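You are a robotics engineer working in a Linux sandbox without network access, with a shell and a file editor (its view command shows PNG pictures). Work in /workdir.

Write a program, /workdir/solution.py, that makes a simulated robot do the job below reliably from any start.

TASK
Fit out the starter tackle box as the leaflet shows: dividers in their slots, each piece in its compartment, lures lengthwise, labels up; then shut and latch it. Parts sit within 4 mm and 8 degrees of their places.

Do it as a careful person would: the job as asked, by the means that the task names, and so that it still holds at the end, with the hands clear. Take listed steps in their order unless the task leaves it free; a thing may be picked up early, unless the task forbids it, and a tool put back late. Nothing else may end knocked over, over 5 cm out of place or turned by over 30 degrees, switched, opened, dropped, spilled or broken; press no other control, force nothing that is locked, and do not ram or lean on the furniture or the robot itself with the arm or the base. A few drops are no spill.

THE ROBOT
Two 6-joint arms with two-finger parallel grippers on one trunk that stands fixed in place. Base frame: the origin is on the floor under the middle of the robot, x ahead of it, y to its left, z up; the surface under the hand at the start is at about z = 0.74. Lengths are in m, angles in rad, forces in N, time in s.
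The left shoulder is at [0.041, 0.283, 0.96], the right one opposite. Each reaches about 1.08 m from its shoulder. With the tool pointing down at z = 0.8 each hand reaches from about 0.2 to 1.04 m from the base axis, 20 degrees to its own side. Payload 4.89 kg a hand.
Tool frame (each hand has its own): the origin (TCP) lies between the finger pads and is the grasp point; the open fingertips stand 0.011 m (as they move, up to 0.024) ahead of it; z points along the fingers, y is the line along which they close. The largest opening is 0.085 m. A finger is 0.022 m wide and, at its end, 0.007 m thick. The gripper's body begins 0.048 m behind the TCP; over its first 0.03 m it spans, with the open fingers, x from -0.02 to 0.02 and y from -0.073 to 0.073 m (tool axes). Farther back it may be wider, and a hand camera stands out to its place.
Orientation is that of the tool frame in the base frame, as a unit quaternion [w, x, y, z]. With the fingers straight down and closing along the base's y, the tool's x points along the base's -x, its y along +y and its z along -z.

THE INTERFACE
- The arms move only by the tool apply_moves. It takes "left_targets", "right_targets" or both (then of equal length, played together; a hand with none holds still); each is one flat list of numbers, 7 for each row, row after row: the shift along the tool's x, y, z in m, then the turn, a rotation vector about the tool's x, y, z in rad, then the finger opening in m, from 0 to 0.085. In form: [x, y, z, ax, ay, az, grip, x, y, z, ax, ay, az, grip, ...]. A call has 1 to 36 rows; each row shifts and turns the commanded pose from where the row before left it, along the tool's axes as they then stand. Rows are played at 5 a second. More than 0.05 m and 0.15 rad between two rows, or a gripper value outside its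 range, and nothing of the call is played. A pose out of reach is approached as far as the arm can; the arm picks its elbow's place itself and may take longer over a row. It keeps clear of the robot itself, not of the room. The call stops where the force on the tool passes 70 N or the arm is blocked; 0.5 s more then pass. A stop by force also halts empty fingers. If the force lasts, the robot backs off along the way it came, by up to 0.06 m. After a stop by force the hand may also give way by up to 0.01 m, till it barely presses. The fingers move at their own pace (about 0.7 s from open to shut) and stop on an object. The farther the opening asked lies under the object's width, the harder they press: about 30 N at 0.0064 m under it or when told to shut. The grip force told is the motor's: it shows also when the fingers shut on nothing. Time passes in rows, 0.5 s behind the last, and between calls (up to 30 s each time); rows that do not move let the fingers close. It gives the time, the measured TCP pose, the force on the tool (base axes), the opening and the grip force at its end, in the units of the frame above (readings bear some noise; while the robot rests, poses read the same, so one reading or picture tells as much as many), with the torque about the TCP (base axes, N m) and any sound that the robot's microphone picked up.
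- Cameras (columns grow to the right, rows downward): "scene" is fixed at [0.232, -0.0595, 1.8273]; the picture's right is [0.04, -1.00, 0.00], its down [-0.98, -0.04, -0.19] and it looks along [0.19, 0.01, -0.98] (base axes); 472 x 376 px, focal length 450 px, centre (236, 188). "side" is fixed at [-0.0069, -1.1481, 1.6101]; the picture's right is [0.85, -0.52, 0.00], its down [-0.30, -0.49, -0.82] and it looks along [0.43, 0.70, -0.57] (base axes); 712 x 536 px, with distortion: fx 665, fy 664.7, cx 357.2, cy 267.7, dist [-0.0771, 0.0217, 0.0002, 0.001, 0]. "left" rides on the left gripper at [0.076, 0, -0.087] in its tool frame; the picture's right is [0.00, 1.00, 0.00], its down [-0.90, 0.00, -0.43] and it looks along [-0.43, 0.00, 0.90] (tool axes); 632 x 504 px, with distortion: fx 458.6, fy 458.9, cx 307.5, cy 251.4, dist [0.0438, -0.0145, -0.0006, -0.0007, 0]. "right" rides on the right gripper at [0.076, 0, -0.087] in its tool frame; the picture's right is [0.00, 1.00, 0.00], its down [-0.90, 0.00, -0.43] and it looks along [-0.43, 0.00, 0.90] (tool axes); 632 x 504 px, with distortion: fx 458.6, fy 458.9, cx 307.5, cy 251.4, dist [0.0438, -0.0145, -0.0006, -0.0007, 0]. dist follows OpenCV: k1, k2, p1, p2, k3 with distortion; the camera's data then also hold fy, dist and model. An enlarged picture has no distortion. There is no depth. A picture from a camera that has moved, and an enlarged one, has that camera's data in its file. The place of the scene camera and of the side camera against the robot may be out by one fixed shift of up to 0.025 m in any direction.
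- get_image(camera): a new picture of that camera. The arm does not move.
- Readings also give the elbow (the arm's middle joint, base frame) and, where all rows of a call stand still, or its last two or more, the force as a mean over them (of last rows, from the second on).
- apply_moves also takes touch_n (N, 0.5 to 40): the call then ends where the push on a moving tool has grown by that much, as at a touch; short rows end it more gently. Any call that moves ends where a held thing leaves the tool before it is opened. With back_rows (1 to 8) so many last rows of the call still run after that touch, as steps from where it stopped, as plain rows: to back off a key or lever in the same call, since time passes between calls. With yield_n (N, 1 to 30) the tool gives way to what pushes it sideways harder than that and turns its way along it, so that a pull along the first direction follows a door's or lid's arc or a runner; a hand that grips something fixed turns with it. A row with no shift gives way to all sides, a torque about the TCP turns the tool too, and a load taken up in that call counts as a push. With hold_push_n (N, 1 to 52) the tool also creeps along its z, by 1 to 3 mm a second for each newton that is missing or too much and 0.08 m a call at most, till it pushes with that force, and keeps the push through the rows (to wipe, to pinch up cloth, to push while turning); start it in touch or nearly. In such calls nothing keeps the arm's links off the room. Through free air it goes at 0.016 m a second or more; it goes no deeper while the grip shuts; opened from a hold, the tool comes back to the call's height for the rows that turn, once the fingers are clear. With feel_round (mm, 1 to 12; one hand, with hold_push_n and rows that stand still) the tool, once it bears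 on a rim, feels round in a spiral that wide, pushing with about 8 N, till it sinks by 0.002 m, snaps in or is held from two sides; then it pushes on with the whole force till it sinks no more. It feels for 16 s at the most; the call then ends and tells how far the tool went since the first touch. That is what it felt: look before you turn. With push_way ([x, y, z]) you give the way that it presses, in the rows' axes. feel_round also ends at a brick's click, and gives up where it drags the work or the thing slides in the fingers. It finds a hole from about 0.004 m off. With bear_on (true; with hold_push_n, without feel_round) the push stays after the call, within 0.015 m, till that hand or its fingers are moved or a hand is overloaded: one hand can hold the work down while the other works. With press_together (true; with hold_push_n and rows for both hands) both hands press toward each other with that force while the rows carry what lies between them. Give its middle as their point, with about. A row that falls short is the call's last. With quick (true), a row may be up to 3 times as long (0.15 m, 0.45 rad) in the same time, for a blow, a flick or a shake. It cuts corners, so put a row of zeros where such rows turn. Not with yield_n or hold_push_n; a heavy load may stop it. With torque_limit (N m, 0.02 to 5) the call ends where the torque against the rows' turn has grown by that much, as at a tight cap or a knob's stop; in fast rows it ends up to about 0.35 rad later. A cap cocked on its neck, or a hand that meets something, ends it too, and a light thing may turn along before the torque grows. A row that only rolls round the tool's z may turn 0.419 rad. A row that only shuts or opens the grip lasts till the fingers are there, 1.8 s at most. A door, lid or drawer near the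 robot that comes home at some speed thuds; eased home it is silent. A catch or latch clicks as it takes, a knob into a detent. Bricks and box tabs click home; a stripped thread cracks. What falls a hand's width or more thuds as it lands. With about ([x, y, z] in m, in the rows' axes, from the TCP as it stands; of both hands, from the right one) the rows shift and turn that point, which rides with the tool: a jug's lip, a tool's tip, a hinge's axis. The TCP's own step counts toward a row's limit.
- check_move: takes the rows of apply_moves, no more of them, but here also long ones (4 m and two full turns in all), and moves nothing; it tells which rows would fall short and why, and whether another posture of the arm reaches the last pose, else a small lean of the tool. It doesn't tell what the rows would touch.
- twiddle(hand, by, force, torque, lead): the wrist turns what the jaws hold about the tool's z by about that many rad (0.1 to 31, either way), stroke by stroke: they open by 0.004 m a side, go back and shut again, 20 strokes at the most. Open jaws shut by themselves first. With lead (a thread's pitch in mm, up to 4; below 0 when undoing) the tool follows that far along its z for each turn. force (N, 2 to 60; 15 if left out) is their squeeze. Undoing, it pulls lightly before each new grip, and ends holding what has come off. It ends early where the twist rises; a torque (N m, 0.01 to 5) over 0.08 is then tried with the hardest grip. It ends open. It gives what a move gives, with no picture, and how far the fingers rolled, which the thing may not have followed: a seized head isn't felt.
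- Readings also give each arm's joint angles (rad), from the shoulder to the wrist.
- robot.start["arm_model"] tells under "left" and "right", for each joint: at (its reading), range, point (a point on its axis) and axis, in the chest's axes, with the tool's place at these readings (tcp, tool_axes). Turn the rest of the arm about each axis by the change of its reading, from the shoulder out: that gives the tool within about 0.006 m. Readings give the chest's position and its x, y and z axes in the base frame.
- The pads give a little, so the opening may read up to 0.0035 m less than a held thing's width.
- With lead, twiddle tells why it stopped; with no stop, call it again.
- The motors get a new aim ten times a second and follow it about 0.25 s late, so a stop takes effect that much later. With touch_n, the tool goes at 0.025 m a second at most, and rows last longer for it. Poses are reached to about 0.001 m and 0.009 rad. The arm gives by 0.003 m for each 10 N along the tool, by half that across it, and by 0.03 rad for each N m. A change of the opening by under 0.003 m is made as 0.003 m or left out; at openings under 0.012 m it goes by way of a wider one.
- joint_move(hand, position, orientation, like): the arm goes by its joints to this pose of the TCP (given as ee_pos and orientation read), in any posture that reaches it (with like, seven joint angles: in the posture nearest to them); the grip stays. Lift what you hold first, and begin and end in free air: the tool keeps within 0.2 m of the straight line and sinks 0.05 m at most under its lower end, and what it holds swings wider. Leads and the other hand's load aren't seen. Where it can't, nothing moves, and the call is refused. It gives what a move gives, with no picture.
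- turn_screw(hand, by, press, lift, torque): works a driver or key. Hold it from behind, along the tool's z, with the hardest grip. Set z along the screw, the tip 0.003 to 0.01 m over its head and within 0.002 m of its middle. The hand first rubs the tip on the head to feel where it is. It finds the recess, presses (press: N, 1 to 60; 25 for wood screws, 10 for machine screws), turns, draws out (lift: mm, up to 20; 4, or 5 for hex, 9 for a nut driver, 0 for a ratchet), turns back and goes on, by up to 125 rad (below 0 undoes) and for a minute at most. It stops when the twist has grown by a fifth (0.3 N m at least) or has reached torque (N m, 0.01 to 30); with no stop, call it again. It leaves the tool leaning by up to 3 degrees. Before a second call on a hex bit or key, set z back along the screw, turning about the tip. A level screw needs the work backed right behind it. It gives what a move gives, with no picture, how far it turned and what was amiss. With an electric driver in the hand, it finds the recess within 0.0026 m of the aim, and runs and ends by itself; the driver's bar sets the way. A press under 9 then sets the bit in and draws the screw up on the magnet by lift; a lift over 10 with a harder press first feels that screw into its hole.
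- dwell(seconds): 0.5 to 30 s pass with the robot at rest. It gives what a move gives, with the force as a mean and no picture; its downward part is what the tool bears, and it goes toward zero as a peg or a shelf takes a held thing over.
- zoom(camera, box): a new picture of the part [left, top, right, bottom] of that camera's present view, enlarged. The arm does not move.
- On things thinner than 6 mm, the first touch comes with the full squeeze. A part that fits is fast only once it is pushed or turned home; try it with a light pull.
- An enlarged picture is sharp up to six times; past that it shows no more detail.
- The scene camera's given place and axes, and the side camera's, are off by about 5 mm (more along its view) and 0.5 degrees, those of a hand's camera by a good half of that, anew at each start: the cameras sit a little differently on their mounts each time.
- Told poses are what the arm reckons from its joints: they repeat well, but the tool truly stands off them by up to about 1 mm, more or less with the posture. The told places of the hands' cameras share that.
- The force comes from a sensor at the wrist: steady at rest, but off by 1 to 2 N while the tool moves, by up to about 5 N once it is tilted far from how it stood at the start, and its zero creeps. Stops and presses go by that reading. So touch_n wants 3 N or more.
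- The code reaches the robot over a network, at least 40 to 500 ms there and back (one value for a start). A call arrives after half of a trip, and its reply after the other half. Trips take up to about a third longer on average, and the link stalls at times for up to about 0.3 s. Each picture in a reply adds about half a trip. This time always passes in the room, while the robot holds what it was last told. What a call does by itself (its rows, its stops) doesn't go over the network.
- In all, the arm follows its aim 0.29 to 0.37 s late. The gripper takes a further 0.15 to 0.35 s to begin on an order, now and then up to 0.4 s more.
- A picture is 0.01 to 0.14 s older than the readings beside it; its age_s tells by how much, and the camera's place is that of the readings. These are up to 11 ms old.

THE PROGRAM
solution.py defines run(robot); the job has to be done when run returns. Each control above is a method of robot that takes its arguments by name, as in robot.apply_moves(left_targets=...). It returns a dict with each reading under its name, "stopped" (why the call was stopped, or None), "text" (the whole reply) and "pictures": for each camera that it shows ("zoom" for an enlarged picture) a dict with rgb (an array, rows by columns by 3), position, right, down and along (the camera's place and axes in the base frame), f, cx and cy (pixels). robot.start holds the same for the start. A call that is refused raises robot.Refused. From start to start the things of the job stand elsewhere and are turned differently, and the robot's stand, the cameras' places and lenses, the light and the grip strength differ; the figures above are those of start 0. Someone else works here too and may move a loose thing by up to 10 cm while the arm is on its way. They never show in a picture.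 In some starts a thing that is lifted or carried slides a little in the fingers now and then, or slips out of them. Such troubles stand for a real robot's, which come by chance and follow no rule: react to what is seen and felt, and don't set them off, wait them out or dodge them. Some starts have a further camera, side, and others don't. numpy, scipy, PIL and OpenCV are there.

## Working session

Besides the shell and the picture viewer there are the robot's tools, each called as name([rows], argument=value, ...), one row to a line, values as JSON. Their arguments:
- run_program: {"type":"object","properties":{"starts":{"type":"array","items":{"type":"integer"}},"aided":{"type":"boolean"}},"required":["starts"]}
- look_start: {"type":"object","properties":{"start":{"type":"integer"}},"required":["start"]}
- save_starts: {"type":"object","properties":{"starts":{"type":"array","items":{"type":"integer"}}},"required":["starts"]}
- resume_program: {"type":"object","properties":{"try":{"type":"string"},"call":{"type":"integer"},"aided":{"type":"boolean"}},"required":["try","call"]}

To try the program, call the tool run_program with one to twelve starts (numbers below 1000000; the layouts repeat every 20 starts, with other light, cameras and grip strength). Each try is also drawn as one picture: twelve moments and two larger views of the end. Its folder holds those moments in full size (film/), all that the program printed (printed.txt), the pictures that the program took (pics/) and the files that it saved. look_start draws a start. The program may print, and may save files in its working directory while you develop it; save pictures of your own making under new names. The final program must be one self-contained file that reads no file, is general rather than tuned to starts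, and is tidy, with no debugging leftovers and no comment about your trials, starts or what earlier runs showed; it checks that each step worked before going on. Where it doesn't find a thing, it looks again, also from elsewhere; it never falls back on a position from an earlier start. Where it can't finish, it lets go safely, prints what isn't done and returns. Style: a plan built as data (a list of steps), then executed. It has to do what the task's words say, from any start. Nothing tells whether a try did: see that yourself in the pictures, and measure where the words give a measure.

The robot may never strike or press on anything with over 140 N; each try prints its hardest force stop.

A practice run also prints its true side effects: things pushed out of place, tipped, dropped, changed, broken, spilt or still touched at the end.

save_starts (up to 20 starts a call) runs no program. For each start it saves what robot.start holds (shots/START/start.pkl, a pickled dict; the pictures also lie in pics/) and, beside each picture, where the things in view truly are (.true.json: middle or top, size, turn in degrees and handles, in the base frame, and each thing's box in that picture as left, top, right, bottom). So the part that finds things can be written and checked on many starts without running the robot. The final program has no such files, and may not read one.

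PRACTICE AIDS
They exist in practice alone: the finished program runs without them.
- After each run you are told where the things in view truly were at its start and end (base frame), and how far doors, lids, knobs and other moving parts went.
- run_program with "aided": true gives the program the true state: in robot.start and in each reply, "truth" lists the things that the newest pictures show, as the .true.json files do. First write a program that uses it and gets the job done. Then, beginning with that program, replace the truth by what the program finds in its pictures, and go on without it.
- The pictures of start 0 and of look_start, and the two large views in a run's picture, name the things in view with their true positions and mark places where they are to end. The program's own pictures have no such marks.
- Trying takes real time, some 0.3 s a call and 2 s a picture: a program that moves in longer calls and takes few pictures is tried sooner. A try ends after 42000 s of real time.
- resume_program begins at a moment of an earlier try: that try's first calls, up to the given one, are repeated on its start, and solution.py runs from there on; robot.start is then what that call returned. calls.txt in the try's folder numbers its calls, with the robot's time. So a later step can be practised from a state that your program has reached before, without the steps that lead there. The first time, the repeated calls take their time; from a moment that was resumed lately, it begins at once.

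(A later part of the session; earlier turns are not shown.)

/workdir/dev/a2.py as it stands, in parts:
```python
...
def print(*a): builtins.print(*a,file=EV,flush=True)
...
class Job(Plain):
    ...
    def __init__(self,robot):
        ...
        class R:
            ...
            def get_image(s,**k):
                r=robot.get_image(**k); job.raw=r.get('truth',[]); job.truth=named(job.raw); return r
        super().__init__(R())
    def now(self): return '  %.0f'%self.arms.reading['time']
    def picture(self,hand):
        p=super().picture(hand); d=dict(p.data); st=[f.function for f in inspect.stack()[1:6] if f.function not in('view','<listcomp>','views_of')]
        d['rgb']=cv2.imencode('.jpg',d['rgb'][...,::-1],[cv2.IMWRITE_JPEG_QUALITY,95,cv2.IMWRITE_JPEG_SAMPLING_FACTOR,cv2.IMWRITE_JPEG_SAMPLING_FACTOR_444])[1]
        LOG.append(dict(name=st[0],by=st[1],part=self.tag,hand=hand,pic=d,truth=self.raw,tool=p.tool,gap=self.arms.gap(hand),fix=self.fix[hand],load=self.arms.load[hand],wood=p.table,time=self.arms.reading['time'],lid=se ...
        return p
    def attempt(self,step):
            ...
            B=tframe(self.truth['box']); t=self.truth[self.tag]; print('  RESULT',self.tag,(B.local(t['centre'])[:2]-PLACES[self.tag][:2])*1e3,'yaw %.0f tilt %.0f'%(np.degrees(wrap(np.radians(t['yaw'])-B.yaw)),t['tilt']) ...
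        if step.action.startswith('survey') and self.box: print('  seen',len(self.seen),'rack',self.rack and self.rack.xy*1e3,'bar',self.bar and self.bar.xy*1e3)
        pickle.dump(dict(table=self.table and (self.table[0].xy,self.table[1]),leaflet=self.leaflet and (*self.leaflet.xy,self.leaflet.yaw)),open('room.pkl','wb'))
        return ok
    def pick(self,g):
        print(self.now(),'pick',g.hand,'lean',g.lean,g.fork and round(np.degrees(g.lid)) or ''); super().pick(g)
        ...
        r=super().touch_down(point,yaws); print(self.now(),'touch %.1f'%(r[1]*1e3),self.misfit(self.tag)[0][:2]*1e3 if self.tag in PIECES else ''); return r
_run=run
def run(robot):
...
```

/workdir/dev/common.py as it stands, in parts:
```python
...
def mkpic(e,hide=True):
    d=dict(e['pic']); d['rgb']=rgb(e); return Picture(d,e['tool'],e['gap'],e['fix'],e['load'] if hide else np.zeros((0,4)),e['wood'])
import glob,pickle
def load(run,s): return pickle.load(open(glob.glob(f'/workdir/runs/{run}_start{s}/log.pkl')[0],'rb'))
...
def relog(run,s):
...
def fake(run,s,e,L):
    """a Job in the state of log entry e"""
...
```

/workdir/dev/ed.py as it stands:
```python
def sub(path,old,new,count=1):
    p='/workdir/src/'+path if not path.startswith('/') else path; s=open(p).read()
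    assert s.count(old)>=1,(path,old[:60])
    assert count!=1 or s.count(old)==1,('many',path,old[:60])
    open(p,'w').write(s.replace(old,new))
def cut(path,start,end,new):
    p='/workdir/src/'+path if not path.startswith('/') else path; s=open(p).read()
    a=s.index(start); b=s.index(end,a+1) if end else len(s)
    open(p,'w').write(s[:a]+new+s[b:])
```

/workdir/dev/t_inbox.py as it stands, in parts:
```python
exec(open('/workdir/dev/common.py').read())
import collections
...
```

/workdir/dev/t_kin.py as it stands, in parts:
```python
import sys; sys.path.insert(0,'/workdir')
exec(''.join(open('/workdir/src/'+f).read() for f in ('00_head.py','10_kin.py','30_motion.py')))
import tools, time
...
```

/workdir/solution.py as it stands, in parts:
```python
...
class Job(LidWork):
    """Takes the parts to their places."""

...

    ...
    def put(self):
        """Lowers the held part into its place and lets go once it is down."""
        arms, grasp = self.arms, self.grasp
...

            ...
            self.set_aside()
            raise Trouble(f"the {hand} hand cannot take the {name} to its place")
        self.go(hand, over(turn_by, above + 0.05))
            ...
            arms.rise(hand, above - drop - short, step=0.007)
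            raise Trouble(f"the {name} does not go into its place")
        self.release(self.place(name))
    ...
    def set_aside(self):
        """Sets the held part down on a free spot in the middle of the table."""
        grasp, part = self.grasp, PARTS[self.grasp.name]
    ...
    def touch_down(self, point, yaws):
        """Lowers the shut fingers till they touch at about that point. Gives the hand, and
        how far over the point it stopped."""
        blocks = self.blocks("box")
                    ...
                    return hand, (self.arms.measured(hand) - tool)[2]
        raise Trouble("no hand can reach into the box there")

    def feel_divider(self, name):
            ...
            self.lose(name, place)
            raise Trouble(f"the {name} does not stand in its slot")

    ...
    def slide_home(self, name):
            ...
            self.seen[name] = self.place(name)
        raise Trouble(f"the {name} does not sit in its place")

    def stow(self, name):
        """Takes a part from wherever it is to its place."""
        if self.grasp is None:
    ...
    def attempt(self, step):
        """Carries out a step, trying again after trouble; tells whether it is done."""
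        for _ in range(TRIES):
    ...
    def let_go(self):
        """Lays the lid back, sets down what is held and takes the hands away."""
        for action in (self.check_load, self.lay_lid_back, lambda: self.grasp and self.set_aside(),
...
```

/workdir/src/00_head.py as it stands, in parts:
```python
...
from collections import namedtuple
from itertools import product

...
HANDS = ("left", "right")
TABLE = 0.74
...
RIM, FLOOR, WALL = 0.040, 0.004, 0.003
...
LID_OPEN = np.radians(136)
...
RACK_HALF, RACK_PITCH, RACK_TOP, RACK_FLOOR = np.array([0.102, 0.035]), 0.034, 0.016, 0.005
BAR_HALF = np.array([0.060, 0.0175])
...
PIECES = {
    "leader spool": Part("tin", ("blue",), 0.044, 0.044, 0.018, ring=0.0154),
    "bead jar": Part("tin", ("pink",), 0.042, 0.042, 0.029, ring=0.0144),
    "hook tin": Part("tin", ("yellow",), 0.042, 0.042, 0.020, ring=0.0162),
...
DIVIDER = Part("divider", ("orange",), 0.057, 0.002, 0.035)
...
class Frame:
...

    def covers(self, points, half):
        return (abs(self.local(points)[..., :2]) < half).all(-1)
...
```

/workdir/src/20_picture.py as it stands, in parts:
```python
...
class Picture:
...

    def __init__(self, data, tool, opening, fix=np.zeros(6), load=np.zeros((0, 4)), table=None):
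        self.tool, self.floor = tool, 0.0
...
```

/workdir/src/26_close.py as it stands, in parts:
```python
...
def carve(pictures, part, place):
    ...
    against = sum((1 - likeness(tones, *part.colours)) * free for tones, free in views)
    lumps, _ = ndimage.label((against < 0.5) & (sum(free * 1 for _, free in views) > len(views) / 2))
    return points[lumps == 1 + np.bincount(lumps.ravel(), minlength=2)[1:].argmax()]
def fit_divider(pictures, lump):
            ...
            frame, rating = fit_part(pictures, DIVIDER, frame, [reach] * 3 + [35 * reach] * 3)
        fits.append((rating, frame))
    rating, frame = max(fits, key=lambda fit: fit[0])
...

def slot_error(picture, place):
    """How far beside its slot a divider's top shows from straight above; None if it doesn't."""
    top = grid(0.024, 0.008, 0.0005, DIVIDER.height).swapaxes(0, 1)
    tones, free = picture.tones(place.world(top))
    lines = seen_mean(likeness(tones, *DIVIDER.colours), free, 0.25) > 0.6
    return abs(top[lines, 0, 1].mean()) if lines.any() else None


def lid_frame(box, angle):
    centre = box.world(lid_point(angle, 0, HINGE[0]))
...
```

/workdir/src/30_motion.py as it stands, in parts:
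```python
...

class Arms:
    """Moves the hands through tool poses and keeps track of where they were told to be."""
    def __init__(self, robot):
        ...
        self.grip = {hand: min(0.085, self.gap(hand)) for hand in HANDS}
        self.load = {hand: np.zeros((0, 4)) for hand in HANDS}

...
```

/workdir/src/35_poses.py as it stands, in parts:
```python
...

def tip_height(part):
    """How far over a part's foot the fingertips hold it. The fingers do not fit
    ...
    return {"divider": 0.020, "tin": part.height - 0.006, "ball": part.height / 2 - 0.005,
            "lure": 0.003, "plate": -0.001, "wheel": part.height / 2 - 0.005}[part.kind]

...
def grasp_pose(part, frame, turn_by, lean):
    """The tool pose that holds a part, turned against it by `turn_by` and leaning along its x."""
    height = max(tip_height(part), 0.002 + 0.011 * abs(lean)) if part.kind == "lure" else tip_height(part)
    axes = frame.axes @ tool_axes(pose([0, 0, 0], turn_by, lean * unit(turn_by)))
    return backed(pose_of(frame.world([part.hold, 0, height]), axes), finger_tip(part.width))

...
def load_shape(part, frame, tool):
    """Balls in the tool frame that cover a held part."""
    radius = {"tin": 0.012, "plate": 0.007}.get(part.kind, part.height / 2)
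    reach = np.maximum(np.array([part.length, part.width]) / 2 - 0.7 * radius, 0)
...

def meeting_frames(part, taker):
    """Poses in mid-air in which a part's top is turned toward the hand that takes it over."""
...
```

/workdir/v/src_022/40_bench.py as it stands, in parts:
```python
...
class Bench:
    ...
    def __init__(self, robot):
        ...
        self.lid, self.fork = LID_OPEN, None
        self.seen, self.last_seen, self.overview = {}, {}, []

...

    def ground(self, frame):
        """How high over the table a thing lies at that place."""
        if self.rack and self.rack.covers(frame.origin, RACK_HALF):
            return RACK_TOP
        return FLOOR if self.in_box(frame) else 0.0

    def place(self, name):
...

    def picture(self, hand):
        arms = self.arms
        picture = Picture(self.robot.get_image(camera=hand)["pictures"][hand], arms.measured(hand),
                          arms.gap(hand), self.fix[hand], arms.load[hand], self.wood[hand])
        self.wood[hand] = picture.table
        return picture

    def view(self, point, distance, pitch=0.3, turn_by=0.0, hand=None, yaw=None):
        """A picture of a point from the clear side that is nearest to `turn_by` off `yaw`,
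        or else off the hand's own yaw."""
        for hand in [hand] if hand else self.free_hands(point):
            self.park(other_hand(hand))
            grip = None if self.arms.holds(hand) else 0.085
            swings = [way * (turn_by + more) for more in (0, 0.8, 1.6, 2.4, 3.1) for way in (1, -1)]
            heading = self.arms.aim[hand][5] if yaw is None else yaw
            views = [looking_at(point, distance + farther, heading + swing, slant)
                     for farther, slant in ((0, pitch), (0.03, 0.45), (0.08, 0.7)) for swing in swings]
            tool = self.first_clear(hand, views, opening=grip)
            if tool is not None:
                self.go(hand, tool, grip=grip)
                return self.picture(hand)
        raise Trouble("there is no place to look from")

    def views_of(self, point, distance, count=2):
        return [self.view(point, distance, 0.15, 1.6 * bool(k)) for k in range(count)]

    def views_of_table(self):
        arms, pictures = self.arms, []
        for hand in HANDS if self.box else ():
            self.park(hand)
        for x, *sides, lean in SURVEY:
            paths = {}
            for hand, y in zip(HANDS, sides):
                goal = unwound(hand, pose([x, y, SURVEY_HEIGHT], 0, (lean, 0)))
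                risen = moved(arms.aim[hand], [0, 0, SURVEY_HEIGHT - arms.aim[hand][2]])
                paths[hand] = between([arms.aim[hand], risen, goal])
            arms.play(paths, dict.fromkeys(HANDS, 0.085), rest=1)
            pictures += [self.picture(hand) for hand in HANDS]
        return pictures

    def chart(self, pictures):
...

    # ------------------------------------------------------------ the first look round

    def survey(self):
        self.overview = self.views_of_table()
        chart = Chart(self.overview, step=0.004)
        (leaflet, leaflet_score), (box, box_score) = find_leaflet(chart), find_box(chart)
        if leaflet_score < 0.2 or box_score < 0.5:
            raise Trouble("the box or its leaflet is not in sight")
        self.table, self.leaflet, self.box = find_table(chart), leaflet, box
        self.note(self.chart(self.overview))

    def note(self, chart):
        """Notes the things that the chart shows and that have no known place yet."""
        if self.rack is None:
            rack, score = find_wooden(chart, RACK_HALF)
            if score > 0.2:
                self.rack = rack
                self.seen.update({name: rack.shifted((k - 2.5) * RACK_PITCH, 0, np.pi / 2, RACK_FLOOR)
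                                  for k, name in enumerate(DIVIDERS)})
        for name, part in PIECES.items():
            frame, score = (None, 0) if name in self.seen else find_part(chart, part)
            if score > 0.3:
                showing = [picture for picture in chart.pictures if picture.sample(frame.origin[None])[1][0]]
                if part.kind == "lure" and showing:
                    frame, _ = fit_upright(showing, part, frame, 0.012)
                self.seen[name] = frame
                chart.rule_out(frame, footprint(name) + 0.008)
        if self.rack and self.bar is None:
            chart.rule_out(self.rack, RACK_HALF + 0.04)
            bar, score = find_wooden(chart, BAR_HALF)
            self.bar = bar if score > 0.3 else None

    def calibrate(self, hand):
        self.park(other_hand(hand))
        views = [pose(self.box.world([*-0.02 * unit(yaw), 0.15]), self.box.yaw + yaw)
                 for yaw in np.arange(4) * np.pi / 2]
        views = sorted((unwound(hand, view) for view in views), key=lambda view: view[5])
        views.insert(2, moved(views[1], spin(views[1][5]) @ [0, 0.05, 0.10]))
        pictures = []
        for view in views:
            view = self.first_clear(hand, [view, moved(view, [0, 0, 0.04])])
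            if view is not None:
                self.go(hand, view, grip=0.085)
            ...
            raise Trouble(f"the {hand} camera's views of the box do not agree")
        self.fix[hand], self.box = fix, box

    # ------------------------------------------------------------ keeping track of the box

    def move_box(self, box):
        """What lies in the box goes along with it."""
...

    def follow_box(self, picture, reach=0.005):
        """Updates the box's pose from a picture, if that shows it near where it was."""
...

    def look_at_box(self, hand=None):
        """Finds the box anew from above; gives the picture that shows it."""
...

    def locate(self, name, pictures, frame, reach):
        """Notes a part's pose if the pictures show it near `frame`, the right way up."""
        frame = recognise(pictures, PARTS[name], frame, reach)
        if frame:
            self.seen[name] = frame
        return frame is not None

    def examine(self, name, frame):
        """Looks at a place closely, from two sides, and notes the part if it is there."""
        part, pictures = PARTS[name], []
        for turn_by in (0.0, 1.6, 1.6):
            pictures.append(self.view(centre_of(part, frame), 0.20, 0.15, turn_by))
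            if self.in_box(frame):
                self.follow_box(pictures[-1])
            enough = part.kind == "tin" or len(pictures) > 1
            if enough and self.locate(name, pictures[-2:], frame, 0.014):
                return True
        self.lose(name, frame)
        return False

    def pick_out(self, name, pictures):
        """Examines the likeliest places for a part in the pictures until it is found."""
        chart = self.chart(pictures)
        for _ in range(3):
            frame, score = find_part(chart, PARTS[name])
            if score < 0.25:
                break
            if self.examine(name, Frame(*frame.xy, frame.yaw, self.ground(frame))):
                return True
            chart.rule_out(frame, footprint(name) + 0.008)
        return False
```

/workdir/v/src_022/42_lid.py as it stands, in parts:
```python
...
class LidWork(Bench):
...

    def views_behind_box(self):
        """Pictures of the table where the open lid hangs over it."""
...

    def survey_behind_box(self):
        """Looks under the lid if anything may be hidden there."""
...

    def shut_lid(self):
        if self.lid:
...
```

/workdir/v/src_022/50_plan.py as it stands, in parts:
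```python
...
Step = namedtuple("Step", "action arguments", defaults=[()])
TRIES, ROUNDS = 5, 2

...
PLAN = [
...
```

```bash
cd /workdir; python3 - <<'EOF'
exec(open('/workdir/dev/ed.py').read())
sub('35_poses.py','''def tip_height(part):''','''def tip_height(part, lean=0.0):''')
sub('35_poses.py','''"lure": 0.003, "plate": -0.001, "wheel"''','''"lure": max(0.003, 0.002 + 0.011 * abs(lean)), "plate": -0.003, "wheel"''')
sub('35_poses.py','''    height = max(tip_height(part), 0.002 + 0.011 * abs(lean)) if part.kind == "lure" else tip_height(part)
''','')
sub('35_poses.py','frame.world([part.hold, 0, height]), axes)','frame.world([part.hold, 0, tip_height(part, lean)]), axes)')
sub('35_poses.py','"plate": 0.007}','"plate": 0.005}')
sub('35_poses.py','''def meeting_frames(''','''def stacked(tool, *rises):
    return np.array([moved(tool, [0, 0, rise]) for rise in rises])


def meeting_frames(''')
sub('30_motion.py','''class Arms:''','''NO_LOAD = np.zeros((0, 4))


class Arms:''')
sub('30_motion.py','{hand: np.zeros((0, 4)) for hand in HANDS}','dict.fromkeys(HANDS, NO_LOAD)')
sub('20_picture.py','fix=np.zeros(6), load=np.zeros((0, 4)), table=None','fix, load, table')
# ---- bench
sub('40_bench.py','self.seen, self.last_seen, self.overview = {}, {}, []','self.seen, self.last_seen, self.overview = {}, {}, {}')
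sub('40_bench.py','''    def ground(self, frame):
        """How high over the table a thing lies at that place."""
        if self.rack and self.rack.covers(frame.origin, RACK_HALF):
            return RACK_TOP
        return FLOOR if self.in_box(frame) else 0.0
''','''    def in_rack(self, frame):
        return bool(self.rack and self.rack.covers(frame.origin, RACK_HALF))

    def ground(self, frame):
        """How high over the table a thing lies at that place."""
        return RACK_TOP if self.in_rack(frame) else FLOOR if self.in_box(frame) else 0.0
''')
cut('40_bench.py','    def picture(self','    # ------------------------------------------------------------ the first look','''    def picture(self, hand):
        arms = self.arms
        return Picture(self.robot.get_image(camera=hand)["pictures"][hand], arms.measured(hand),
                       arms.gap(hand), self.fix[hand], arms.load[hand], self.wood[hand])

    def in_sight(self, point, tool):
        """Whether the camera sees the point past the leaflet and the open lid."""
        camera = tool[:3] + tool_axes(tool) @ CAMERA_AT
        line = np.c_[point + np.linspace(0.2, 1, 20)[:, None] * (camera - point), np.full(20, 0.015)]
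        return all(gap_to_block(line, block) > 0 for block in self.blocks()
                   if block.name == "leaflet" or (block.name == "lid" and self.lid))

    def view(self, point, distance, pitch=0.3, turn_by=0.0, hand=None, yaw=None):
        """A picture of a point from the clear side that is nearest to `turn_by` off `yaw`,
        or else off the hand's own yaw."""
        for hand in [hand] if hand else self.free_hands(point):
            self.park(other_hand(hand))
            grip = None if self.arms.holds(hand) else 0.085
            swings = [way * (turn_by + more) for more in (0, 0.5, 1, 1.6, 2.4, 3.1) for way in (1, -1)]
            heading = self.arms.aim[hand][5] if yaw is None else yaw
            views = (looking_at(point, distance + farther, heading + swing, max(pitch, slant))
                     for farther, slant in ((0, 0), (0.03, 0.45), (0.08, 0.7), (0.1, 0.95)) for swing in swings)
            tool = self.first_clear(hand, (tool for tool in views if self.in_sight(point, tool)), opening=grip)
            if tool is not None:
                self.go(hand, tool, grip=grip)
                return self.picture(hand)
        raise Trouble("there is no place to look from")

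    def views_of(self, point, distance, pitch, yaws):
        return [self.view(point, distance, pitch, yaw=yaw) for yaw in yaws]

    def views_of_table(self):
        """Each hand's pictures of its half of the table."""
        arms, pictures = self.arms, {hand: [] for hand in HANDS}
        for hand in HANDS if self.box else ():
            self.park(hand)
        for x, *sides, lean in SURVEY:
            paths = {}
            for hand, y in zip(HANDS, sides):
                goal = unwound(hand, pose([x, y, SURVEY_HEIGHT], 0, (lean, 0)))
                risen = moved(arms.aim[hand], [0, 0, SURVEY_HEIGHT - arms.aim[hand][2]])
                paths[hand] = between([arms.aim[hand], risen, goal])
            arms.play(paths, dict.fromkeys(HANDS, 0.085), rest=1)
            for hand in HANDS:
                pictures[hand].append(self.picture(hand))
        return pictures

    def views_under_lid(self):
        return self.views_of(self.box.world([0, 0.17, 0]), 0.32, 0.8, self.box.yaw - ALL_ROUND[:7:3])

    def mask(self, pictures):
        """Masks out the leaflet, the lid, the latch and the dividers that have a known place."""
        hiding = [block for block in self.blocks() if block.name in ("leaflet", "lid", "latch")]
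        hiding += [part_block(name, self.seen[name]) for name in DIVIDERS if name in self.seen]
        for picture, block in product(pictures, hiding):
            picture.cover(block, 0.003 if block.name in DIVIDERS else 0.006)
        return pictures

    def chart(self, pictures):
        """A plan of the table top, to look for things that have no known place."""
        chart = Chart(self.mask(pictures), self.table[0].xy, self.table[1] + 0.03)
        chart.wanted = self.table[0].covers(chart.points, self.table[1] - 0.01)
        for name, frame in self.seen.items():
            if name in PIECES:
                chart.rule_out(frame, footprint(name) + 0.008)
        return chart

''')
cut('40_bench.py','    def survey(self)','    def calibrate(self','''    def survey(self):
        """Finds the table, the leaflet and the box."""
        self.overview = self.views_of_table()
        self.wood = {hand: np.median([picture.table for picture in self.overview[hand]], 0) for hand in HANDS}
        chart = Chart(sum(self.overview.values(), []), step=0.004)
        (leaflet, leaflet_score), (box, box_score) = find_leaflet(chart), find_box(chart)
        if leaflet_score < 0.2 or box_score < 0.5:
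            raise Trouble("the box or its leaflet is not in sight")
        self.table, self.leaflet, self.box = find_table(chart), leaflet, box

    def take_stock(self):
        """Notes where the parts are."""
        pictures = sum(self.overview.values(), [])
        self.note(self.chart(pictures))
        if self.rack is None or len(self.seen) < len(PARTS):
            self.note(self.chart(pictures + self.views_under_lid()))
        if self.rack is None:
            self.overview = self.views_of_table()
            raise Trouble("the rack is not in sight")

    def note(self, chart):
        """Notes the things that the chart shows and that have no known place yet."""
        if self.rack is None:
            rack, score = find_wooden(chart, RACK_HALF)
            if score > 0.2:
                self.rack = rack
                self.seen.update({name: rack.shifted((k - 2.5) * RACK_PITCH, 0, np.pi / 2, RACK_FLOOR)
                                  for k, name in enumerate(DIVIDERS)})
        for name, part in PIECES.items():
            frame, score = (None, 0) if name in self.seen else find_part(chart, part)
            if score > 0.3:
                showing = [picture for picture in chart.pictures if picture.sample(frame.origin[None])[1][0]]
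                if part.kind == "lure" and showing:
                    frame, _ = fit_upright(showing, part, frame, 0.012)
                self.seen[name] = frame
                chart.rule_out(frame, footprint(name) + 0.008)
        if self.rack and self.bar is None:
            chart.rule_out(self.rack, RACK_HALF + 0.04)
            bar, score = find_wooden(chart, BAR_HALF)
            self.bar = bar if score > 0.3 else None

''')
sub('40_bench.py','''        self.fix[hand], self.box = fix, box
''','''        self.fix[hand], self.box = fix, box
        for picture in self.overview[hand]:
            picture.correct(fix)
''')
cut('40_bench.py','    def move_box(self','    def follow_box','''    def take_along(self, is_inside, start, end):
        """Moves the parts in the box, or in the rack, from one frame to another."""
        for name, frame in self.seen.items():
            if is_inside(frame):
                self.seen[name] = frame.carried(start, end)

    def move_box(self, box):
        self.take_along(self.in_box, self.box, box)
        self.box = box

''')
sub('00_head.py','''    def covers(self''','''    def carried(self, start, end):
        """This frame, moved as the frame `start` is moved to `end`."""
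        return frame_of(end.world(start.local(self.origin)), end.axes @ start.axes.T @ self.axes)

    def covers(self''')
cut('40_bench.py','    def locate(self','    def pick_out','''    def locate(self, name, pictures, frame, reach):
        """Notes a part's pose if the pictures show it near `frame`, lying the same way up."""
        part = shaded(PARTS[name]) if name in PIECES and self.in_box(frame) else PARTS[name]
        found = recognise(pictures, part, frame, reach)
        if found and part is DIVIDER and frame.level == RACK_FLOOR:
            self.take_along(self.in_rack, frame, found)
            self.rack = self.rack.carried(frame, found)
        if found:
            self.seen[name] = found
        return found is not None

    def examine_piece(self, name, frame):
        part, pictures = PARTS[name], []
        for turn_by in (0.0, 1.6, 1.6):
            pictures.append(self.view(centre_of(part, frame), 0.25, 0.1, turn_by))
            if self.in_box(frame):
                self.follow_box(pictures[-1])
            enough = part.kind == "tin" or len(pictures) > 1
            if enough and self.locate(name, pictures[-2:], frame, 0.014):
                return True
        return False

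    def examine_divider(self, name, frame):
        """A divider that has been let go of may lie any way, so it is looked at from all round."""
        pitch = 0.3 if self.in_box(frame) else 0.6
        pictures = self.mask(self.views_of(frame.origin, 0.24, pitch, frame.yaw + ALL_ROUND[1::3]))
        lump = carve(pictures, DIVIDER, frame)
        if len(lump) < 100:
            return False
        for picture in pictures:
            picture.floor = TABLE + self.ground(Frame(*lump.mean(0)[:2], 0)) - 0.002
        found = fit_divider(pictures, lump)
        if found:
            self.seen[name] = found
        return found is not None

    def examine(self, name, frame):
        """Looks at a place closely, from several sides, and notes the part if it is there."""
        self.lose(name, frame)
        return (self.examine_piece if name in PIECES else self.examine_divider)(name, frame)

''')
sub('40_bench.py','''    def look_at_box(self''','''    def check_box(self, hand, reach=0.005):
        """Updates the box's pose from where the hand is, if it can; tells whether it stayed there."""
        if self.follow_box(self.picture(hand), reach):
            return True
        self.look_at_box(hand)
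        return False

    def look_at_box(self''')
cut('42_lid.py','    def views_behind_box','    def shut_lid','')
sub('50_plan.py','survey_behind_box','take_stock')
EOF
cat > src/44_job.py <<'EOF'
# ---------------------------------------------------------------- picking parts up

class Picking(LidWork):
    """`grasp` tells what a hand holds. For a part that had fallen over, `askew` keeps the
    part's frame and the tool's pose as they were when it was picked."""

    def __init__(self, robot):
        super().__init__(robot)
        self.grasp = self.askew = None
        self.failed = []

    def search(self, name):
        """Finds a part that is not where it was: near that place first, then everywhere."""
        last = self.last_seen.get(name)
        if last and (self.examine(name, last)
                     or self.pick_out(name, self.views_of(last.origin, 0.38, 0.15, ALL_ROUND[:4:3]))):
            return
        if not (self.pick_out(name, sum(self.views_of_table().values(), []))
                or self.pick_out(name, self.views_under_lid())):
            raise Trouble(f"the {name} is nowhere to be seen")

    def lying(self, name):
        return as_it_lies(PARTS[name], self.seen[name])

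    def opening(self, name):
        part, frame = self.lying(name)
        return part.width + 0.005 if self.in_box(frame) else open_width(part)

    def over(self, grasp, rise):
        part, frame = self.lying(grasp.name)
        way_out = frame.axes[:, 2] if part is DIVIDER else np.array([0, 0, 1])
        return unwound(grasp.hand, moved(grasp_pose(part, frame, grasp.turn, grasp.lean), rise * way_out))

    # ------------------------------------------------------------ choosing a grasp

    def room(self, hand, poses, blocks, opening, partner=None):
        """How clear the hand is in all the poses, of things and of its own limits."""
        partner = PARK[other_hand(hand)] if partner is None else partner
        gap = self.arms.clearance(hand, poses, blocks, opening, partner).min()
        return min(gap, 0.02, 0.13 * arm_shape(hand, poses)[0].min())

    def grasp_room(self, grasp, with_route=False):
        """How clear the hand is on its way down to a part."""
        name, hand, frame = grasp.name, grasp.hand, self.seen[grasp.name]
        poses = np.array([self.over(grasp, rise) for rise in (0, 0.035, HOVER)])
        partner = fork_track(self.box, grasp.fork, [grasp.lid])[0][0] if grasp.fork else PARK[other_hand(hand)]
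        blocks = self.blocks(lid=grasp.lid)
        if with_route and not self.arms.route(hand, poses[-1], blocks, self.opening(name), partner):
            return 0.0
        left_out, slack = [name, "table", "rack" if self.in_rack(frame) else None], 0.0
        if self.in_box(frame):
            blocks += wall_blocks(self.box) + [part_block(*entry) for entry in self.seen.items()]
            left_out, slack = [*left_out, "box"], 0.005
        blocks = [block for block in blocks if block.name not in left_out]
        return slack + self.room(hand, poses, blocks, self.opening(name), partner)

    def release_rooms(self, grasp):
        """How clear the hand is over the part's place, for each turn that it may have there."""
        part, rooms = PARTS[grasp.name], {}
        blocks = self.blocks(grasp.name, "table", "box", "latch", lid=LID_OPEN)
        for turn_by in place_turns(part, grasp.turn, grasp.lean):
            tool = grasp_pose(part, self.place(grasp.name), turn_by, grasp.lean)
            rooms[turn_by] = self.room(grasp.hand, stacked(tool, 0.025, 0.05, 0.11), blocks, release_width(part))
        return rooms

    def placing_grasps(self, name):
        """The grasps with which a part can be put into its place, and their merits."""
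        options = []
        for hand, lean in product(HANDS, LEANS):
            grasps = [Grasp(name, hand, turn_by, lean) for turn_by in grasp_turns(PARTS[name])]
            rooms = [max(self.release_rooms(grasp).values(), default=0) for grasp in grasps[:2]]
            options += [(room - 0.07 * abs(lean), grasp) for grasp, room in zip(grasps, cycle(rooms)) if room > 0.002]
        return options

    def best_grasp(self, options, least_room):
        """The best option with that much room, if any; the other hand holds the lid away if it must."""
        for angle in (None, *np.radians([60, 45, 30])):
            grasps = options
            if angle:
                forks = {hand: self.forks([other_hand(hand)], angle)[:4] for hand in HANDS}
                grasps = [(merit, grasp._replace(fork=fork, lid=angle))
                          for merit, grasp in options for fork in forks[grasp.hand]]
            rated = [(self.grasp_room(grasp), merit, grasp) for merit, grasp in grasps]
            rated.sort(key=lambda entry: -entry[0] - entry[1])
            for grasp in [grasp for room, _, grasp in rated if room > least_room][:8]:
                if self.grasp_room(grasp, with_route=True):
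                    return grasp
        return None

    def choose_grasp(self, name):
        """A grasp that takes a part to its place, or else one that passes it to the other hand."""
        part, frame = self.lying(name)
        placing = self.placing_grasps(name)
        able = {grasp.hand for _, grasp in placing}
        passing = [(0.04 * (other_hand(hand) in able) - 0.07 * abs(lean), Grasp(name, hand, turn_by, lean))
                   for hand, lean, turn_by in product(HANDS, LEANS, grasp_turns(part))]
        for options in (placing, passing) if part is PARTS[name] else (passing,):
            options = [(merit - 0.01 * frame.xy[1] * mirror(grasp.hand)[1] - 0.02 * self.failed.count(grasp[:4]),
                        grasp) for merit, grasp in options]
            grasp = self.best_grasp(options, 0.004) or self.best_grasp(options, 0.0005)
            if grasp:
                return grasp
        raise Trouble(f"no hand can take the {name}")

    # ------------------------------------------------------------ taking hold

    def aim_at(self, grasp, reach):
        """Corrects the part's pose from where the hand is."""
        name, before = grasp.name, self.seen[grasp.name]
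        if not self.locate(name, [self.picture(grasp.hand)], before, reach):
            self.arms.line(grasp.hand, self.over(grasp, HOVER))
            self.lose(name, before)
            raise Trouble(f"the {name} is no longer where it was")
        if abs(wrap(self.seen[name].yaw - before.yaw)) > 0.5 and PARTS[name].kind == "lure":
            raise Trouble(f"the {name} lies the other way round")

    def close_in(self, grasp):
        """Brings the open fingers to just over a part. A divider shows best from the side."""
        hand, (part, frame) = grasp.hand, self.lying(grasp.name)
        hover = self.over(grasp, HOVER)
        offsets = list(product((0.03, 0), (0.03, -0.03))) if part is DIVIDER else []
        lookout = self.first_clear(hand, [moved(hover, spin(hover[5]) @ [*offset, 0]) for offset in offsets])
        self.go(hand, hover if lookout is None else lookout, grip=self.opening(grasp.name))
        self.aim_at(grasp, 0.014)
        top = max(part.height + 0.006, (RIM + 0.004 - frame.level) * self.in_box(frame), 0.015)
        above = top - tip_height(part)
        self.arms.line(hand, self.over(grasp, 0.05), self.over(grasp, above), rest=2)
        if part is not DIVIDER:
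            self.aim_at(grasp, 0.005)
            self.arms.line(hand, self.over(grasp, above))

    def pick(self, grasp):
        arms, name, hand = self.arms, grasp.name, grasp.hand
        if grasp.fork:
            self.hold_lid(grasp.lid, grasp.fork)
        self.park(other_hand(hand))
        self.close_in(grasp)
        (part, frame), true_frame = self.lying(name), self.seen[name]
        down, lifted, hover = (self.over(grasp, rise) for rise in (0, 0.025, HOVER))
        slack = 0.006 if part.kind == "plate" else 0.002
        if arms.line(hand, down, step=0.005, touch_n=4) and arms.aim[hand][2] > down[2] + slack:
            arms.line(hand, hover, step=0.01)
            self.failed.append(grasp[:4])
            self.lose(name, true_frame)
            raise Trouble(f"the fingers met something beside the {name}")
        arms.set_grip(hand, part.width - 0.008)
        tool = arms.measured(hand)
        if not arms.line(hand, lifted, step=0.008):
            arms.line(hand, hover, step=0.02, rest=1)
        self.lose(name, true_frame)
        if not arms.holds(hand):
            arms.line(hand, hover, step=0.02)
            raise Trouble(f"the {name} has not come along")
        self.grasp, arms.load[hand] = grasp, load_shape(part, frame, tool)
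        self.askew = None if part is PARTS[name] else (true_frame, tool)
        self.lay_lid_back()

    def forget_load(self):
        self.arms.load[self.grasp.hand] = NO_LOAD
        self.grasp = self.askew = None

    def check_load(self):
        """Notes it if the part is no longer between the fingers."""
        if self.grasp and not self.arms.holds(self.grasp.hand):
            name, hand = self.grasp[:2]
            below = Frame(*self.arms.aim[hand][:2], self.arms.aim[hand][5])
            self.lose(name, below.shifted(0, 0, 0, self.ground(below)))
            self.forget_load()
            raise Trouble(f"the {name} has slipped out")

    # ------------------------------------------------------------ turning a fallen part up

    def choose_meeting(self):
        """The other hand's grasp, and the poses of both hands as it takes the held part over."""
        name, giver = self.grasp[:2]
        part, taker, blocks = PARTS[name], other_hand(giver), self.blocks()
        options = [(merit, grasp) for merit, grasp in self.placing_grasps(name) if grasp.hand == taker]
        lean = max(options)[1].lean if options else 0
        best = (0.0, None)
        for frame in meeting_frames(part, taker):
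            give = carried(self.askew[1], self.askew[0], frame)
            giving = self.room(giver, np.array([give, backed(give, 0.06)]), blocks, self.arms.gap(giver))
            for turn_by in grasp_turns(part) if giving > best[0] else ():
                take = grasp_pose(part, frame, turn_by, lean)
                poses = np.array([backed(take, distance) for distance in (0, 0.04, 0.08)])
                taking = self.room(taker, poses, blocks, open_width(part), give)
                merit = min(giving, taking) - 0.0005 * (np.hypot(*give[3:5]) ** 2 + np.hypot(*take[3:5]) ** 2)
                if merit > best[0]:
                    best = merit, (Grasp(name, taker, turn_by, lean), frame, give, take)
        return best[1]

    def hand_over(self):
        """The other hand takes the held part by its top."""
        arms, giver = self.arms, self.grasp.hand
        arms.load[giver] = NO_LOAD
        meeting = self.choose_meeting()
        if meeting is None:
            raise Trouble(f"the hands cannot pass the {self.grasp.name}")
        grasp, frame, give, take = meeting
        part, taker = PARTS[grasp.name], grasp.hand
        self.park(taker)
        self.go(giver, give)
        self.go(taker, backed(take, 0.08), grip=open_width(part))
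        self.check_load()
        take[5] = arms.aim[taker][5]
        if arms.line(taker, backed(take, 0.025), step=0.012) or arms.line(taker, take, step=0.005, touch_n=4):
            arms.line(taker, backed(take, 0.08), step=0.012)
            raise Trouble(f"the {taker} hand met something beside the {grasp.name}")
        arms.set_grip(taker, part.width - 0.008)
        if not arms.holds(taker):
            arms.line(taker, backed(take, 0.08), step=0.012)
            raise Trouble(f"the {taker} hand has not got the {grasp.name}")
        arms.set_grip(giver, min(0.085, arms.gap(giver) + 0.02))
        arms.line(giver, backed(arms.aim[giver], 0.06), step=0.012)
        self.grasp, self.askew, arms.load[taker] = grasp, None, load_shape(part, frame, take)
        self.park(giver)


EOF
cat > src/46_job.py <<'EOF'
# ---------------------------------------------------------------- putting parts down

class Job(Picking):
    """Takes the parts to their places."""

    def over_place(self, turn_by, rise):
        name, hand, _, lean = self.grasp[:4]
        return unwound(hand, moved(grasp_pose(PARTS[name], self.place(name), turn_by, lean), [0, 0, rise]))

    def bring_over_place(self, rise):
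        """Carries the held part to over its place; gives the hand's turn against the place."""
        arms, hand = self.arms, self.grasp.hand
        self.park(other_hand(hand))
        rooms = self.release_rooms(self.grasp)
        goals = {turn_by: self.over_place(turn_by, rise) for turn_by in rooms if rooms[turn_by] > 0}
        for turn_by in sorted(goals, key=lambda key: 0.001 * abs(goals[key][5] - arms.aim[hand][5]) - rooms[key]):
            if arms.route(hand, goals[turn_by], self.blocks()):
                self.go(hand, goals[turn_by])
                if not self.check_box(hand):
                    self.go(hand, self.over_place(turn_by, rise))
                return turn_by
        name = self.grasp.name
        self.set_aside()
        raise Trouble(f"the {hand} hand cannot take the {name} to its place")

    def thread_divider(self, turn_by):
        """Brings the held divider's foot into its slot, feeling round if it stands on the ribs."""
        arms, hand = self.arms, self.grasp.hand
        if arms.line(hand, self.over_place(turn_by, 0.027), step=0.0015, touch_n=9) and arms.holds(hand):
            arms.feel_in(hand)

    def put(self):
        """Lowers the held part into its place and lets go once it is down."""
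        arms, (name, hand, _, lean) = self.arms, self.grasp[:4]
        part = PARTS[name]
        above, drop = RIM + 0.006 - FLOOR, drop_height(part, lean)
        turn_by = self.bring_over_place(above + 0.052)
        arms.line(hand, self.over_place(turn_by, above), step=0.025, rest=2)
        self.check_load()
        if part is DIVIDER:
            self.thread_divider(turn_by)
        down = self.over_place(turn_by, drop - 0.0003)
        arms.line(hand, np.r_[arms.aim[hand][:2], down[2:]], step=0.004, touch_n=9 if part is DIVIDER else 5)
        self.check_load()
        short = (arms.measured(hand) - down)[2]
        if short > (0.018 if part is DIVIDER else 0.009):
            arms.rise(hand, above - drop - short, step=0.007)
            raise Trouble(f"the {name} does not go into its place")
        arms.set_grip(hand, release_width(part))
        self.forget_load()
        self.seen[name] = self.place(name)
        arms.rise(hand, max(above - drop - 0.002, 0.01), step=0.007)
        arms.rise(hand, 0.04, rest=1)

    def set_aside(self):
        """Sets the held part down on a free spot in the middle of the table."""
        name, hand, turn_by, lean = self.grasp[:4]
        part = as_it_lies(PARTS[name], self.askew[0])[0] if self.askew else PARTS[name]
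        points = self.table[0].world(grid(*self.table[1] - 0.07, 0.03, 0.02)).reshape(-1, 3)
        balls = np.c_[points, np.zeros(len(points))][:, None]
        room = np.min([gap_to_block(balls, block) for block in self.blocks("table")], axis=0)
        points = sorted(points[room > 0.075], key=lambda point: np.hypot(point[0] - 0.5, point[1]))
        for point, yaw in product(points[:60], ALL_ROUND[::3]):
            frame = Frame(*point[:2], yaw)
            above, down = stacked(unwound(hand, grasp_pose(part, frame, turn_by, lean)), 0.03, 0)
            if self.first_clear(hand, [above]) is not None:
                self.go(hand, above)
                self.arms.line(hand, down, step=0.005, touch_n=4)
                self.arms.set_grip(hand, release_width(part))
                self.forget_load()
                self.lose(name, frame)
                self.arms.rise(hand, 0.05, step=0.012)
                return
        raise Trouble(f"there is no free spot for the {name}")

    # ------------------------------------------------------------ checking and putting right

    def touch_down(self, point, yaws):
        """Lowers the shut fingers till they touch at about that point. Gives the hand, and
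        how far over the point it stopped."""
        blocks = self.blocks("box")
        for hand in self.free_hands(point):
            self.park(other_hand(hand))
            tools = [unwound(hand, fingertip_pose(point, yaw, lean)) for lean in LEANS for yaw in yaws]
            tools.sort(key=lambda tool: abs(tool[5] - self.arms.aim[hand][5]) + 40 * np.hypot(*tool[3:5]))
            for tool in tools:
                above = moved(tool, [0, 0, TABLE + RIM + 0.015 - point[2]])
                if (self.room(hand, stacked(tool, 0, 0.04), blocks, 0.0) > 0.004
                        and self.first_clear(hand, [above], opening=0.0) is not None):
                    self.arms.set_grip(hand, 0.0)
                    self.go(hand, above, rest=1)
                    if not self.arms.line(hand, moved(tool, [0, 0, 0.003]), step=0.004, touch_n=3):
                        self.arms.line(hand, moved(tool, [0, 0, -0.005]), step=0.001, touch_n=3)
                    return hand, (self.arms.measured(hand) - tool)[2]
        raise Trouble("no hand can reach into the box there")

    def press_divider(self, name):
        """Presses a divider home if it stands proud; tells whether its top is just under the rim."""
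        place = self.place(name)
        hand, height = self.touch_down(place.world([0, 0.003, DIVIDER.height]), place.yaw + ALL_ROUND[::6])
        if height > 0.002:
            before = self.arms.measured(hand)[2]
            self.arms.rise(hand, -height, step=0.002, touch_n=15)
            height += self.arms.measured(hand)[2] - before
        self.arms.rise(hand, 0.04)
        return abs(height) < 0.003

    def check_divider(self, name):
        """A divider is home if it shows in line with its slot and feels level with the rim."""
        place = self.place(name)
        for distance in (0.21, 0.26):
            picture = self.view(centre_of(DIVIDER, place), distance, 0.15, yaw=place.yaw, turn_by=0.0)
            if self.follow_box(picture, 0.009):
                break
        error = slot_error(picture, self.place(name))
        if error is None or error > 0.002 or not self.press_divider(name):
            self.lose(name, place)
            raise Trouble(f"the {name} does not stand in its slot")

    def misfit(self, name):
        """The shift that would bring a part to its place, and how far it is turned from it."""
        part, frame, place = PARTS[name], self.seen[name], self.place(name)
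        if part.kind != "lure":
            return np.r_[place.xy - frame.xy, 0], 0.0
        # A lure may lie on either side, with its hooks one way or the other.
        shifts = [np.r_[place.xy - frame.shifted(0, v).xy, 0] for v in (0, 2 * LURE_AXIS)]
        return min(shifts, key=np.linalg.norm), abs(wrap(frame.yaw - place.yaw))

    def near_place(self, name):
        shift, turned = self.misfit(name)
        reach = 0.024 if name in PIECES else 0.0025
        return self.seen[name].upright and np.linalg.norm(shift) < reach and turned < 0.12

    def drag(self, name, shift):
        """Draws a piece along with the fingertips; a ball rolls half as far as they go."""
        arms, part = self.arms, PARTS[name]
        top = self.seen[name].world([0, LURE_AXIS * (part.kind == "lure"), part.height])
        hand, _ = self.touch_down(top + shift * 0.002 / np.linalg.norm(shift), self.box.yaw + ALL_ROUND[::3])
        pressed = moved(arms.aim[hand], [0, 0, -0.0012])
        arms.line(hand, pressed, moved(pressed, shift * (1.7 if part.kind == "ball" else 1)), step=0.001)
        arms.rise(hand, 0.01, step=0.003)
        arms.rise(hand, 0.04)

    def check_piece(self, name):
        """Looks at a piece in its compartment, and brings it to the middle."""
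        for _ in range(4):
            if not (self.examine(name, self.seen[name]) and self.near_place(name)):
                break
            shift, _ = self.misfit(name)
            if np.linalg.norm(shift) < 0.003:
                return
            grasp = self.best_grasp(self.placing_grasps(name), 0.004) if PARTS[name].kind == "ball" else None
            if grasp:
                self.pick(grasp)
                self.put()
            else:
                self.drag(name, shift)
            self.seen[name] = self.place(name)
        raise Trouble(f"the {name} does not sit in its place")

    def stow(self, name):
        """Takes a part from wherever it is to its place."""
        if self.grasp is None:
            if name not in self.seen:
                self.search(name)
            if not self.near_place(name):
                self.pick(self.choose_grasp(name))
        if self.askew:
            self.hand_over()
        if self.grasp:
            self.put()
        (self.check_piece if name in PIECES else self.check_divider)(name)

    # ------------------------------------------------------------ carrying out a step

    def tried(self, what, action, *arguments):
        """Runs an action; if it fails, prints why. Tells whether it worked."""
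        try:
            action(*arguments)
            return True
        except Exception as trouble:
            print(f"{what}: {trouble}")
            return False

    def carry_out(self, step):
        self.check_load()
        self.lay_lid_back()
        getattr(self, step.action)(*step.arguments)

    def attempt(self, step):
        """Carries out a step, trying again after trouble; tells whether it is done."""
        if any(self.tried(describe(step), self.carry_out, step) for _ in range(TRIES)):
            return True
        self.let_go()
        return False

    def let_go(self):
        """Lays the lid back, sets down what is held and takes the hands away."""
        self.tried("let go", self.check_load)
        self.tried("let go", self.lay_lid_back)
        if self.grasp:
            self.tried("let go", self.set_aside)
        for hand in HANDS if self.box else ():
            self.tried("let go", self.park, hand)


EOF
sed -i 's/^from itertools import product/from itertools import cycle, product/' src/00_head.py; sed -i 's/TRIES, ROUNDS = 5, 2/TRIES, ROUNDS = 6, 2/' src/50_plan.py
```

```text
(no output)
```

```bash
cd /workdir; python3 - <<'EOF'
exec(open('/workdir/dev/ed.py').read())
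sub('46_job.py','''        if arms.line(hand, self.over_place(turn_by, 0.027), step=0.0015, touch_n=9) and arms.holds(hand):
            arms.feel_in(hand)''','''        stopped = arms.line(hand, self.over_place(turn_by, 0.028), step=0.0015, touch_n=9)
        self.check_load()
        if stopped:
            arms.feel_in(hand)''')
cut('40_bench.py','    def check_box(self','    def look_at_box','''    def check_box(self, hand, reach=0.005):
        """Updates the box's pose, from where the hand is if it can; gives the picture that shows it."""
        picture = self.picture(hand)
        return picture if self.follow_box(picture, reach) else self.look_at_box(hand)

''')
sub('46_job.py','''                if not self.check_box(hand):
''','''                self.check_box(hand)
                if np.linalg.norm(self.over_place(turn_by, rise) - arms.aim[hand]) > 0.03:
''')
sub('46_job.py','''        arms.rise(hand, max(above - drop - 0.002, 0.01), step=0.007)
        arms.rise(hand, 0.04, rest=1)''','''        arms.rise(hand, max(above - drop - 0.002, 0.01), step=0.007)
        arms.rise(hand, 0.05, rest=2)''')
cut('46_job.py','''        place = self.place(name)
        for distance in (0.21''','''            raise Trouble(f"the {name} does not stand''','''        picture = self.check_box(self.free_hands(self.box.origin)[0], 0.009)
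        if slot_error(picture, self.place(name)) > 0.002 or not self.press_divider(name):
            self.lose(name, self.place(name))
''')
cut('26_close.py','def slot_error','def lid_frame','''def slot_error(picture, place):
    """How far beside its slot a divider shows."""
    points = grid(0.022, 0.014, 0.0005, DIVIDER.height / 2).swapaxes(0, 1)
    tones, free = picture.tones(place.world(points))
    lines = seen_mean(likeness(tones, *DIVIDER.colours), free, 0.25) > 0.4
    return abs(points[lines, 0, 1].mean()) if lines.any() else np.inf


''')
sub('26_close.py','(sum(free * 1 for _, free in views) > len(views) / 2)','(sum(free * 1 for _, free in views) > 1)')
sub('40_bench.py','''        if found and part is DIVIDER and frame.level == RACK_FLOOR:
            self.take_along(self.in_rack, frame, found)
            self.rack = self.rack.carried(frame, found)
''','''        untouched = name not in self.last_seen
        if found and part is DIVIDER and untouched:
            self.move_rack(self.rack.carried(frame, found))
''')
sub('40_bench.py','''    def follow_box(self''','''    def move_rack(self, rack):
        self.take_along(self.in_rack, self.rack, rack)
        self.rack = rack

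    def seek_rack(self):
        """Finds the rack anew in case it has been moved."""
        chart = Chart([self.view(self.rack.origin, 0.46, 0.1)], self.rack.xy, (0.25, 0.25))
        rack, score = find_wooden(chart, RACK_HALF)
        if score > 0.3 and np.linalg.norm(rack.xy - self.rack.xy) > 0.012:
            self.move_rack(rack.shifted(0, 0, np.pi * (np.cos(rack.yaw - self.rack.yaw) < 0)))

    def follow_box(self''')
sub('40_bench.py','keeping track of the box','keeping track of box and rack')
sub('44_job.py','''            self.lose(name, before)
''','''            if name in DIVIDERS and name not in self.last_seen:
                self.seek_rack()
            self.lose(name, self.seen[name])
''')
sub('/workdir/dev/a2.py',"job.raw=r.get('truth',[]);","job.rawpic=r['pictures'][k['camera']]; job.raw=r.get('truth',[]);")
sub('/workdir/dev/a2.py',"d=dict(p.data)","d=dict(self.rawpic)")
sub('/workdir/dev/a2.py',"wood=p.table,","wood=self.wood[hand],seen={n:(f.origin,f.axes) for n,f in self.seen.items()},")
sub('/workdir/dev/a2.py',"step.action.startswith('survey')","step.action=='take_stock'")
sub('/workdir/dev/a2.py',"    def pick(self,g):",'''    def carry_out(self,step):
        try: super().carry_out(step)
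        except Trouble: raise
        except Exception: print('  Error',traceback.format_exc()[-600:]); raise
    def hand_over(self):
        print(self.now(),'hand over'); super().hand_over(); self.picture(self.grasp.hand); self.inhand()
    def inhand(self):
        g=self.grasp; tool=self.arms.measured(g.hand); c=[t for t in self.raw if np.linalg.norm(t['centre']-tool[:3])<.06]
        if c: print('  inhand',(c[0]['centre']-tool[:3])@tool_axes(tool)*1e3,'tilt',c[0]['tilt'],'tool %.0f'%np.degrees(np.hypot(*tool[3:5])))
    def examine_divider(self,name,frame):
        ok=super().examine_divider(name,frame); D=[t for t in self.raw if t['name']=='divider']
        if ok and D:
            f=self.seen[name]; c=centre_of(DIVIDER,f); t=min(D,key=lambda t:np.linalg.norm(t['centre']-c))
            print(self.now(),'DIV err',(c-t['centre'])*1e3,'tilt %.0f true %.0f'%(np.degrees(np.arccos(f.axes[2,2])),t['tilt']),'z',t['foot_top_z'],self.lying(name)[0].kind)
        else: print(self.now(),'MISS',name)
        return ok
    def pick(self,g):''')
sub('/workdir/dev/a2.py',"_run=run","""_se=slot_error
def slot_error(p,f):
    e=_se(p,f)
    if e>.001: print('  slot error %.1f'%(e*1e3))
    return e
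_run=run""")
sub('/workdir/dev/common.py',"return Picture(d,e['tool'],e['gap'],e['fix'],e['load'] if hide else np.zeros((0,4)),e['wood'])","p=Picture(d,e['tool'],e['gap'],e['fix'],e['load'] if hide else np.zeros((0,4)),e['wood']); p.data=d; return p")
EOF
cat > dev/d1.py <<'EOF'


def _drop(self,name):
    rng=np.random.default_rng(int(abs(self.box.xy[0])*1e6)+int(name[-1])); g=self.choose_grasp(name); self.pick(g); a=self.arms; h=g.hand
    low=self.over_rack=a.aim[h].copy(); low[2]-=rng.uniform(.0,.05); low[:2]+=rng.uniform(-.004,.004,2); low[3:5]+=rng.uniform(-.15,.15,2)
    a.line(h,low,rest=1); a.set_grip(h,.02); a.rise(h,.04); self.last_seen[name]=self.last_seen[name]; self.forget_load()
Job.drop=_drop
PLAN[3:]=[[Step(a,(n,)) for n in DIVIDERS for a in('drop','stow')]]; ROUNDS=1; TRIES=4
EOF
cat > dev/x.py <<'EOF'
exec(open('/workdir/dev/common.py').read())
L=relog('022',123); E=[e for e in L if e['part']=='divider 5']
job=fake('022',123,E[-1],L); f=job.seen.pop('divider 5')
P=job.mask([mkpic(e) for e in E[1:]]); t=time.time(); lump=carve(P,DIVIDER,f); print(len(lump),lump.mean(0)*1e3)
for p in P: p.floor=TABLE+.014
g=fit_divider(P,lump); print(centre_of(DIVIDER,g)*1e3,g.axes,time.time()-t)
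job.seen['divider 5']=g; t=time.time(); print(job.choose_grasp('divider 5'),time.time()-t)
for yaw in (0,1,2,3,4,5):
    job.seen['divider 5']=frame_about(DIVIDER,np.r_[f.xy+[0,.03],TABLE+.017],spin(yaw)@turn([np.pi/2,0,0])); t=time.time(); g=job.choose_grasp('divider 5')
    job.grasp=g; job.askew=(job.seen['divider 5'],job.over(g,0)); m=job.choose_meeting(); print(g[1:4],m and (m[0][1:4],m[2],m[3]),'%.1fs'%(time.time()-t))
EOF
python3 dev/x.py
```

```text
1914 [697.08 116.07 769.96]
[690.66 114.34 757.15] [[-0.11 -0.    0.99]
 [ 0.09 -1.    0.01]
 [ 0.99  0.09  0.11]] 2.6294524669647217Traceback (most recent call last):
  File "/workdir/dev/x.py", line 7, in <module>
    job.seen['divider 5']=g; t=time.time(); print(job.choose_grasp('divider 5'),time.time()-t)
                                                  ~~~~~~~~~~~~~~~~^^^^^^^^^^^^^
  File "<string>", line 1726, in choose_grasp
Trouble: no hand can take the divider 5
```

```bash
cd /workdir; python3 - <<'EOF'
exec(open('/workdir/dev/ed.py').read())
sub('26_close.py',"        fits.append((rating, frame))","        fits.append((rating * (frame.world(surface(DIVIDER))[:, 2].min() > TABLE - 0.003), frame))")
EOF
sed -i 's/^job.seen\[.divider 5.\]=g; t=time.*$//' dev/x.py; python3 dev/x.py
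```

```text
1914 [697.08 116.07 769.96]
[695.53 100.41 766.06] [[ 0.91  0.42 -0.06]
 [ 0.04 -0.22 -0.97]
 [-0.42  0.88 -0.22]] 2.7638158798217773
('left', 0, 0) (('right', 0, 0), array([ 0.52,  0.01,  1.07, -0.77,  0.  , -1.57]), array([ 0.52, -0.02,  1.08,  0.8 ,  0.  ,  0.  ])) 0.8s
('left', 0, 0) (('right', 0, 0), array([ 0.52,  0.01,  1.07, -0.77,  0.  , -1.57]), array([ 0.52, -0.02,  1.08,  0.8 ,  0.  ,  0.  ])) 0.8s
('left', 0, 0) (('right', 0, 0), array([ 0.52,  0.01,  1.07, -0.77,  0.  , -1.57]), array([ 0.52, -0.02,  1.08,  0.8 ,  0.  ,  0.  ])) 0.7s
('left', 0, 0) (('right', 0, 0), array([ 0.52,  0.01,  1.07, -0.77,  0.  , -1.57]), array([ 0.52, -0.02,  1.08,  0.8 ,  0.  ,  0.  ])) 0.8s
('left', 0, 0) (('right', 0, 0), array([ 0.52,  0.01,  1.07, -0.77,  0.  , -1.57]), array([ 0.52, -0.02,  1.08,  0.8 ,  0.  ,  0.  ])) 0.8s
('left', 0, 0) (('right', 0, 0), array([ 0.52,  0.01,  1.07, -0.77, -0.  , -1.57]), array([ 0.52, -0.02,  1.08,  0.8 ,  0.  ,  0.  ])) 0.8s
```

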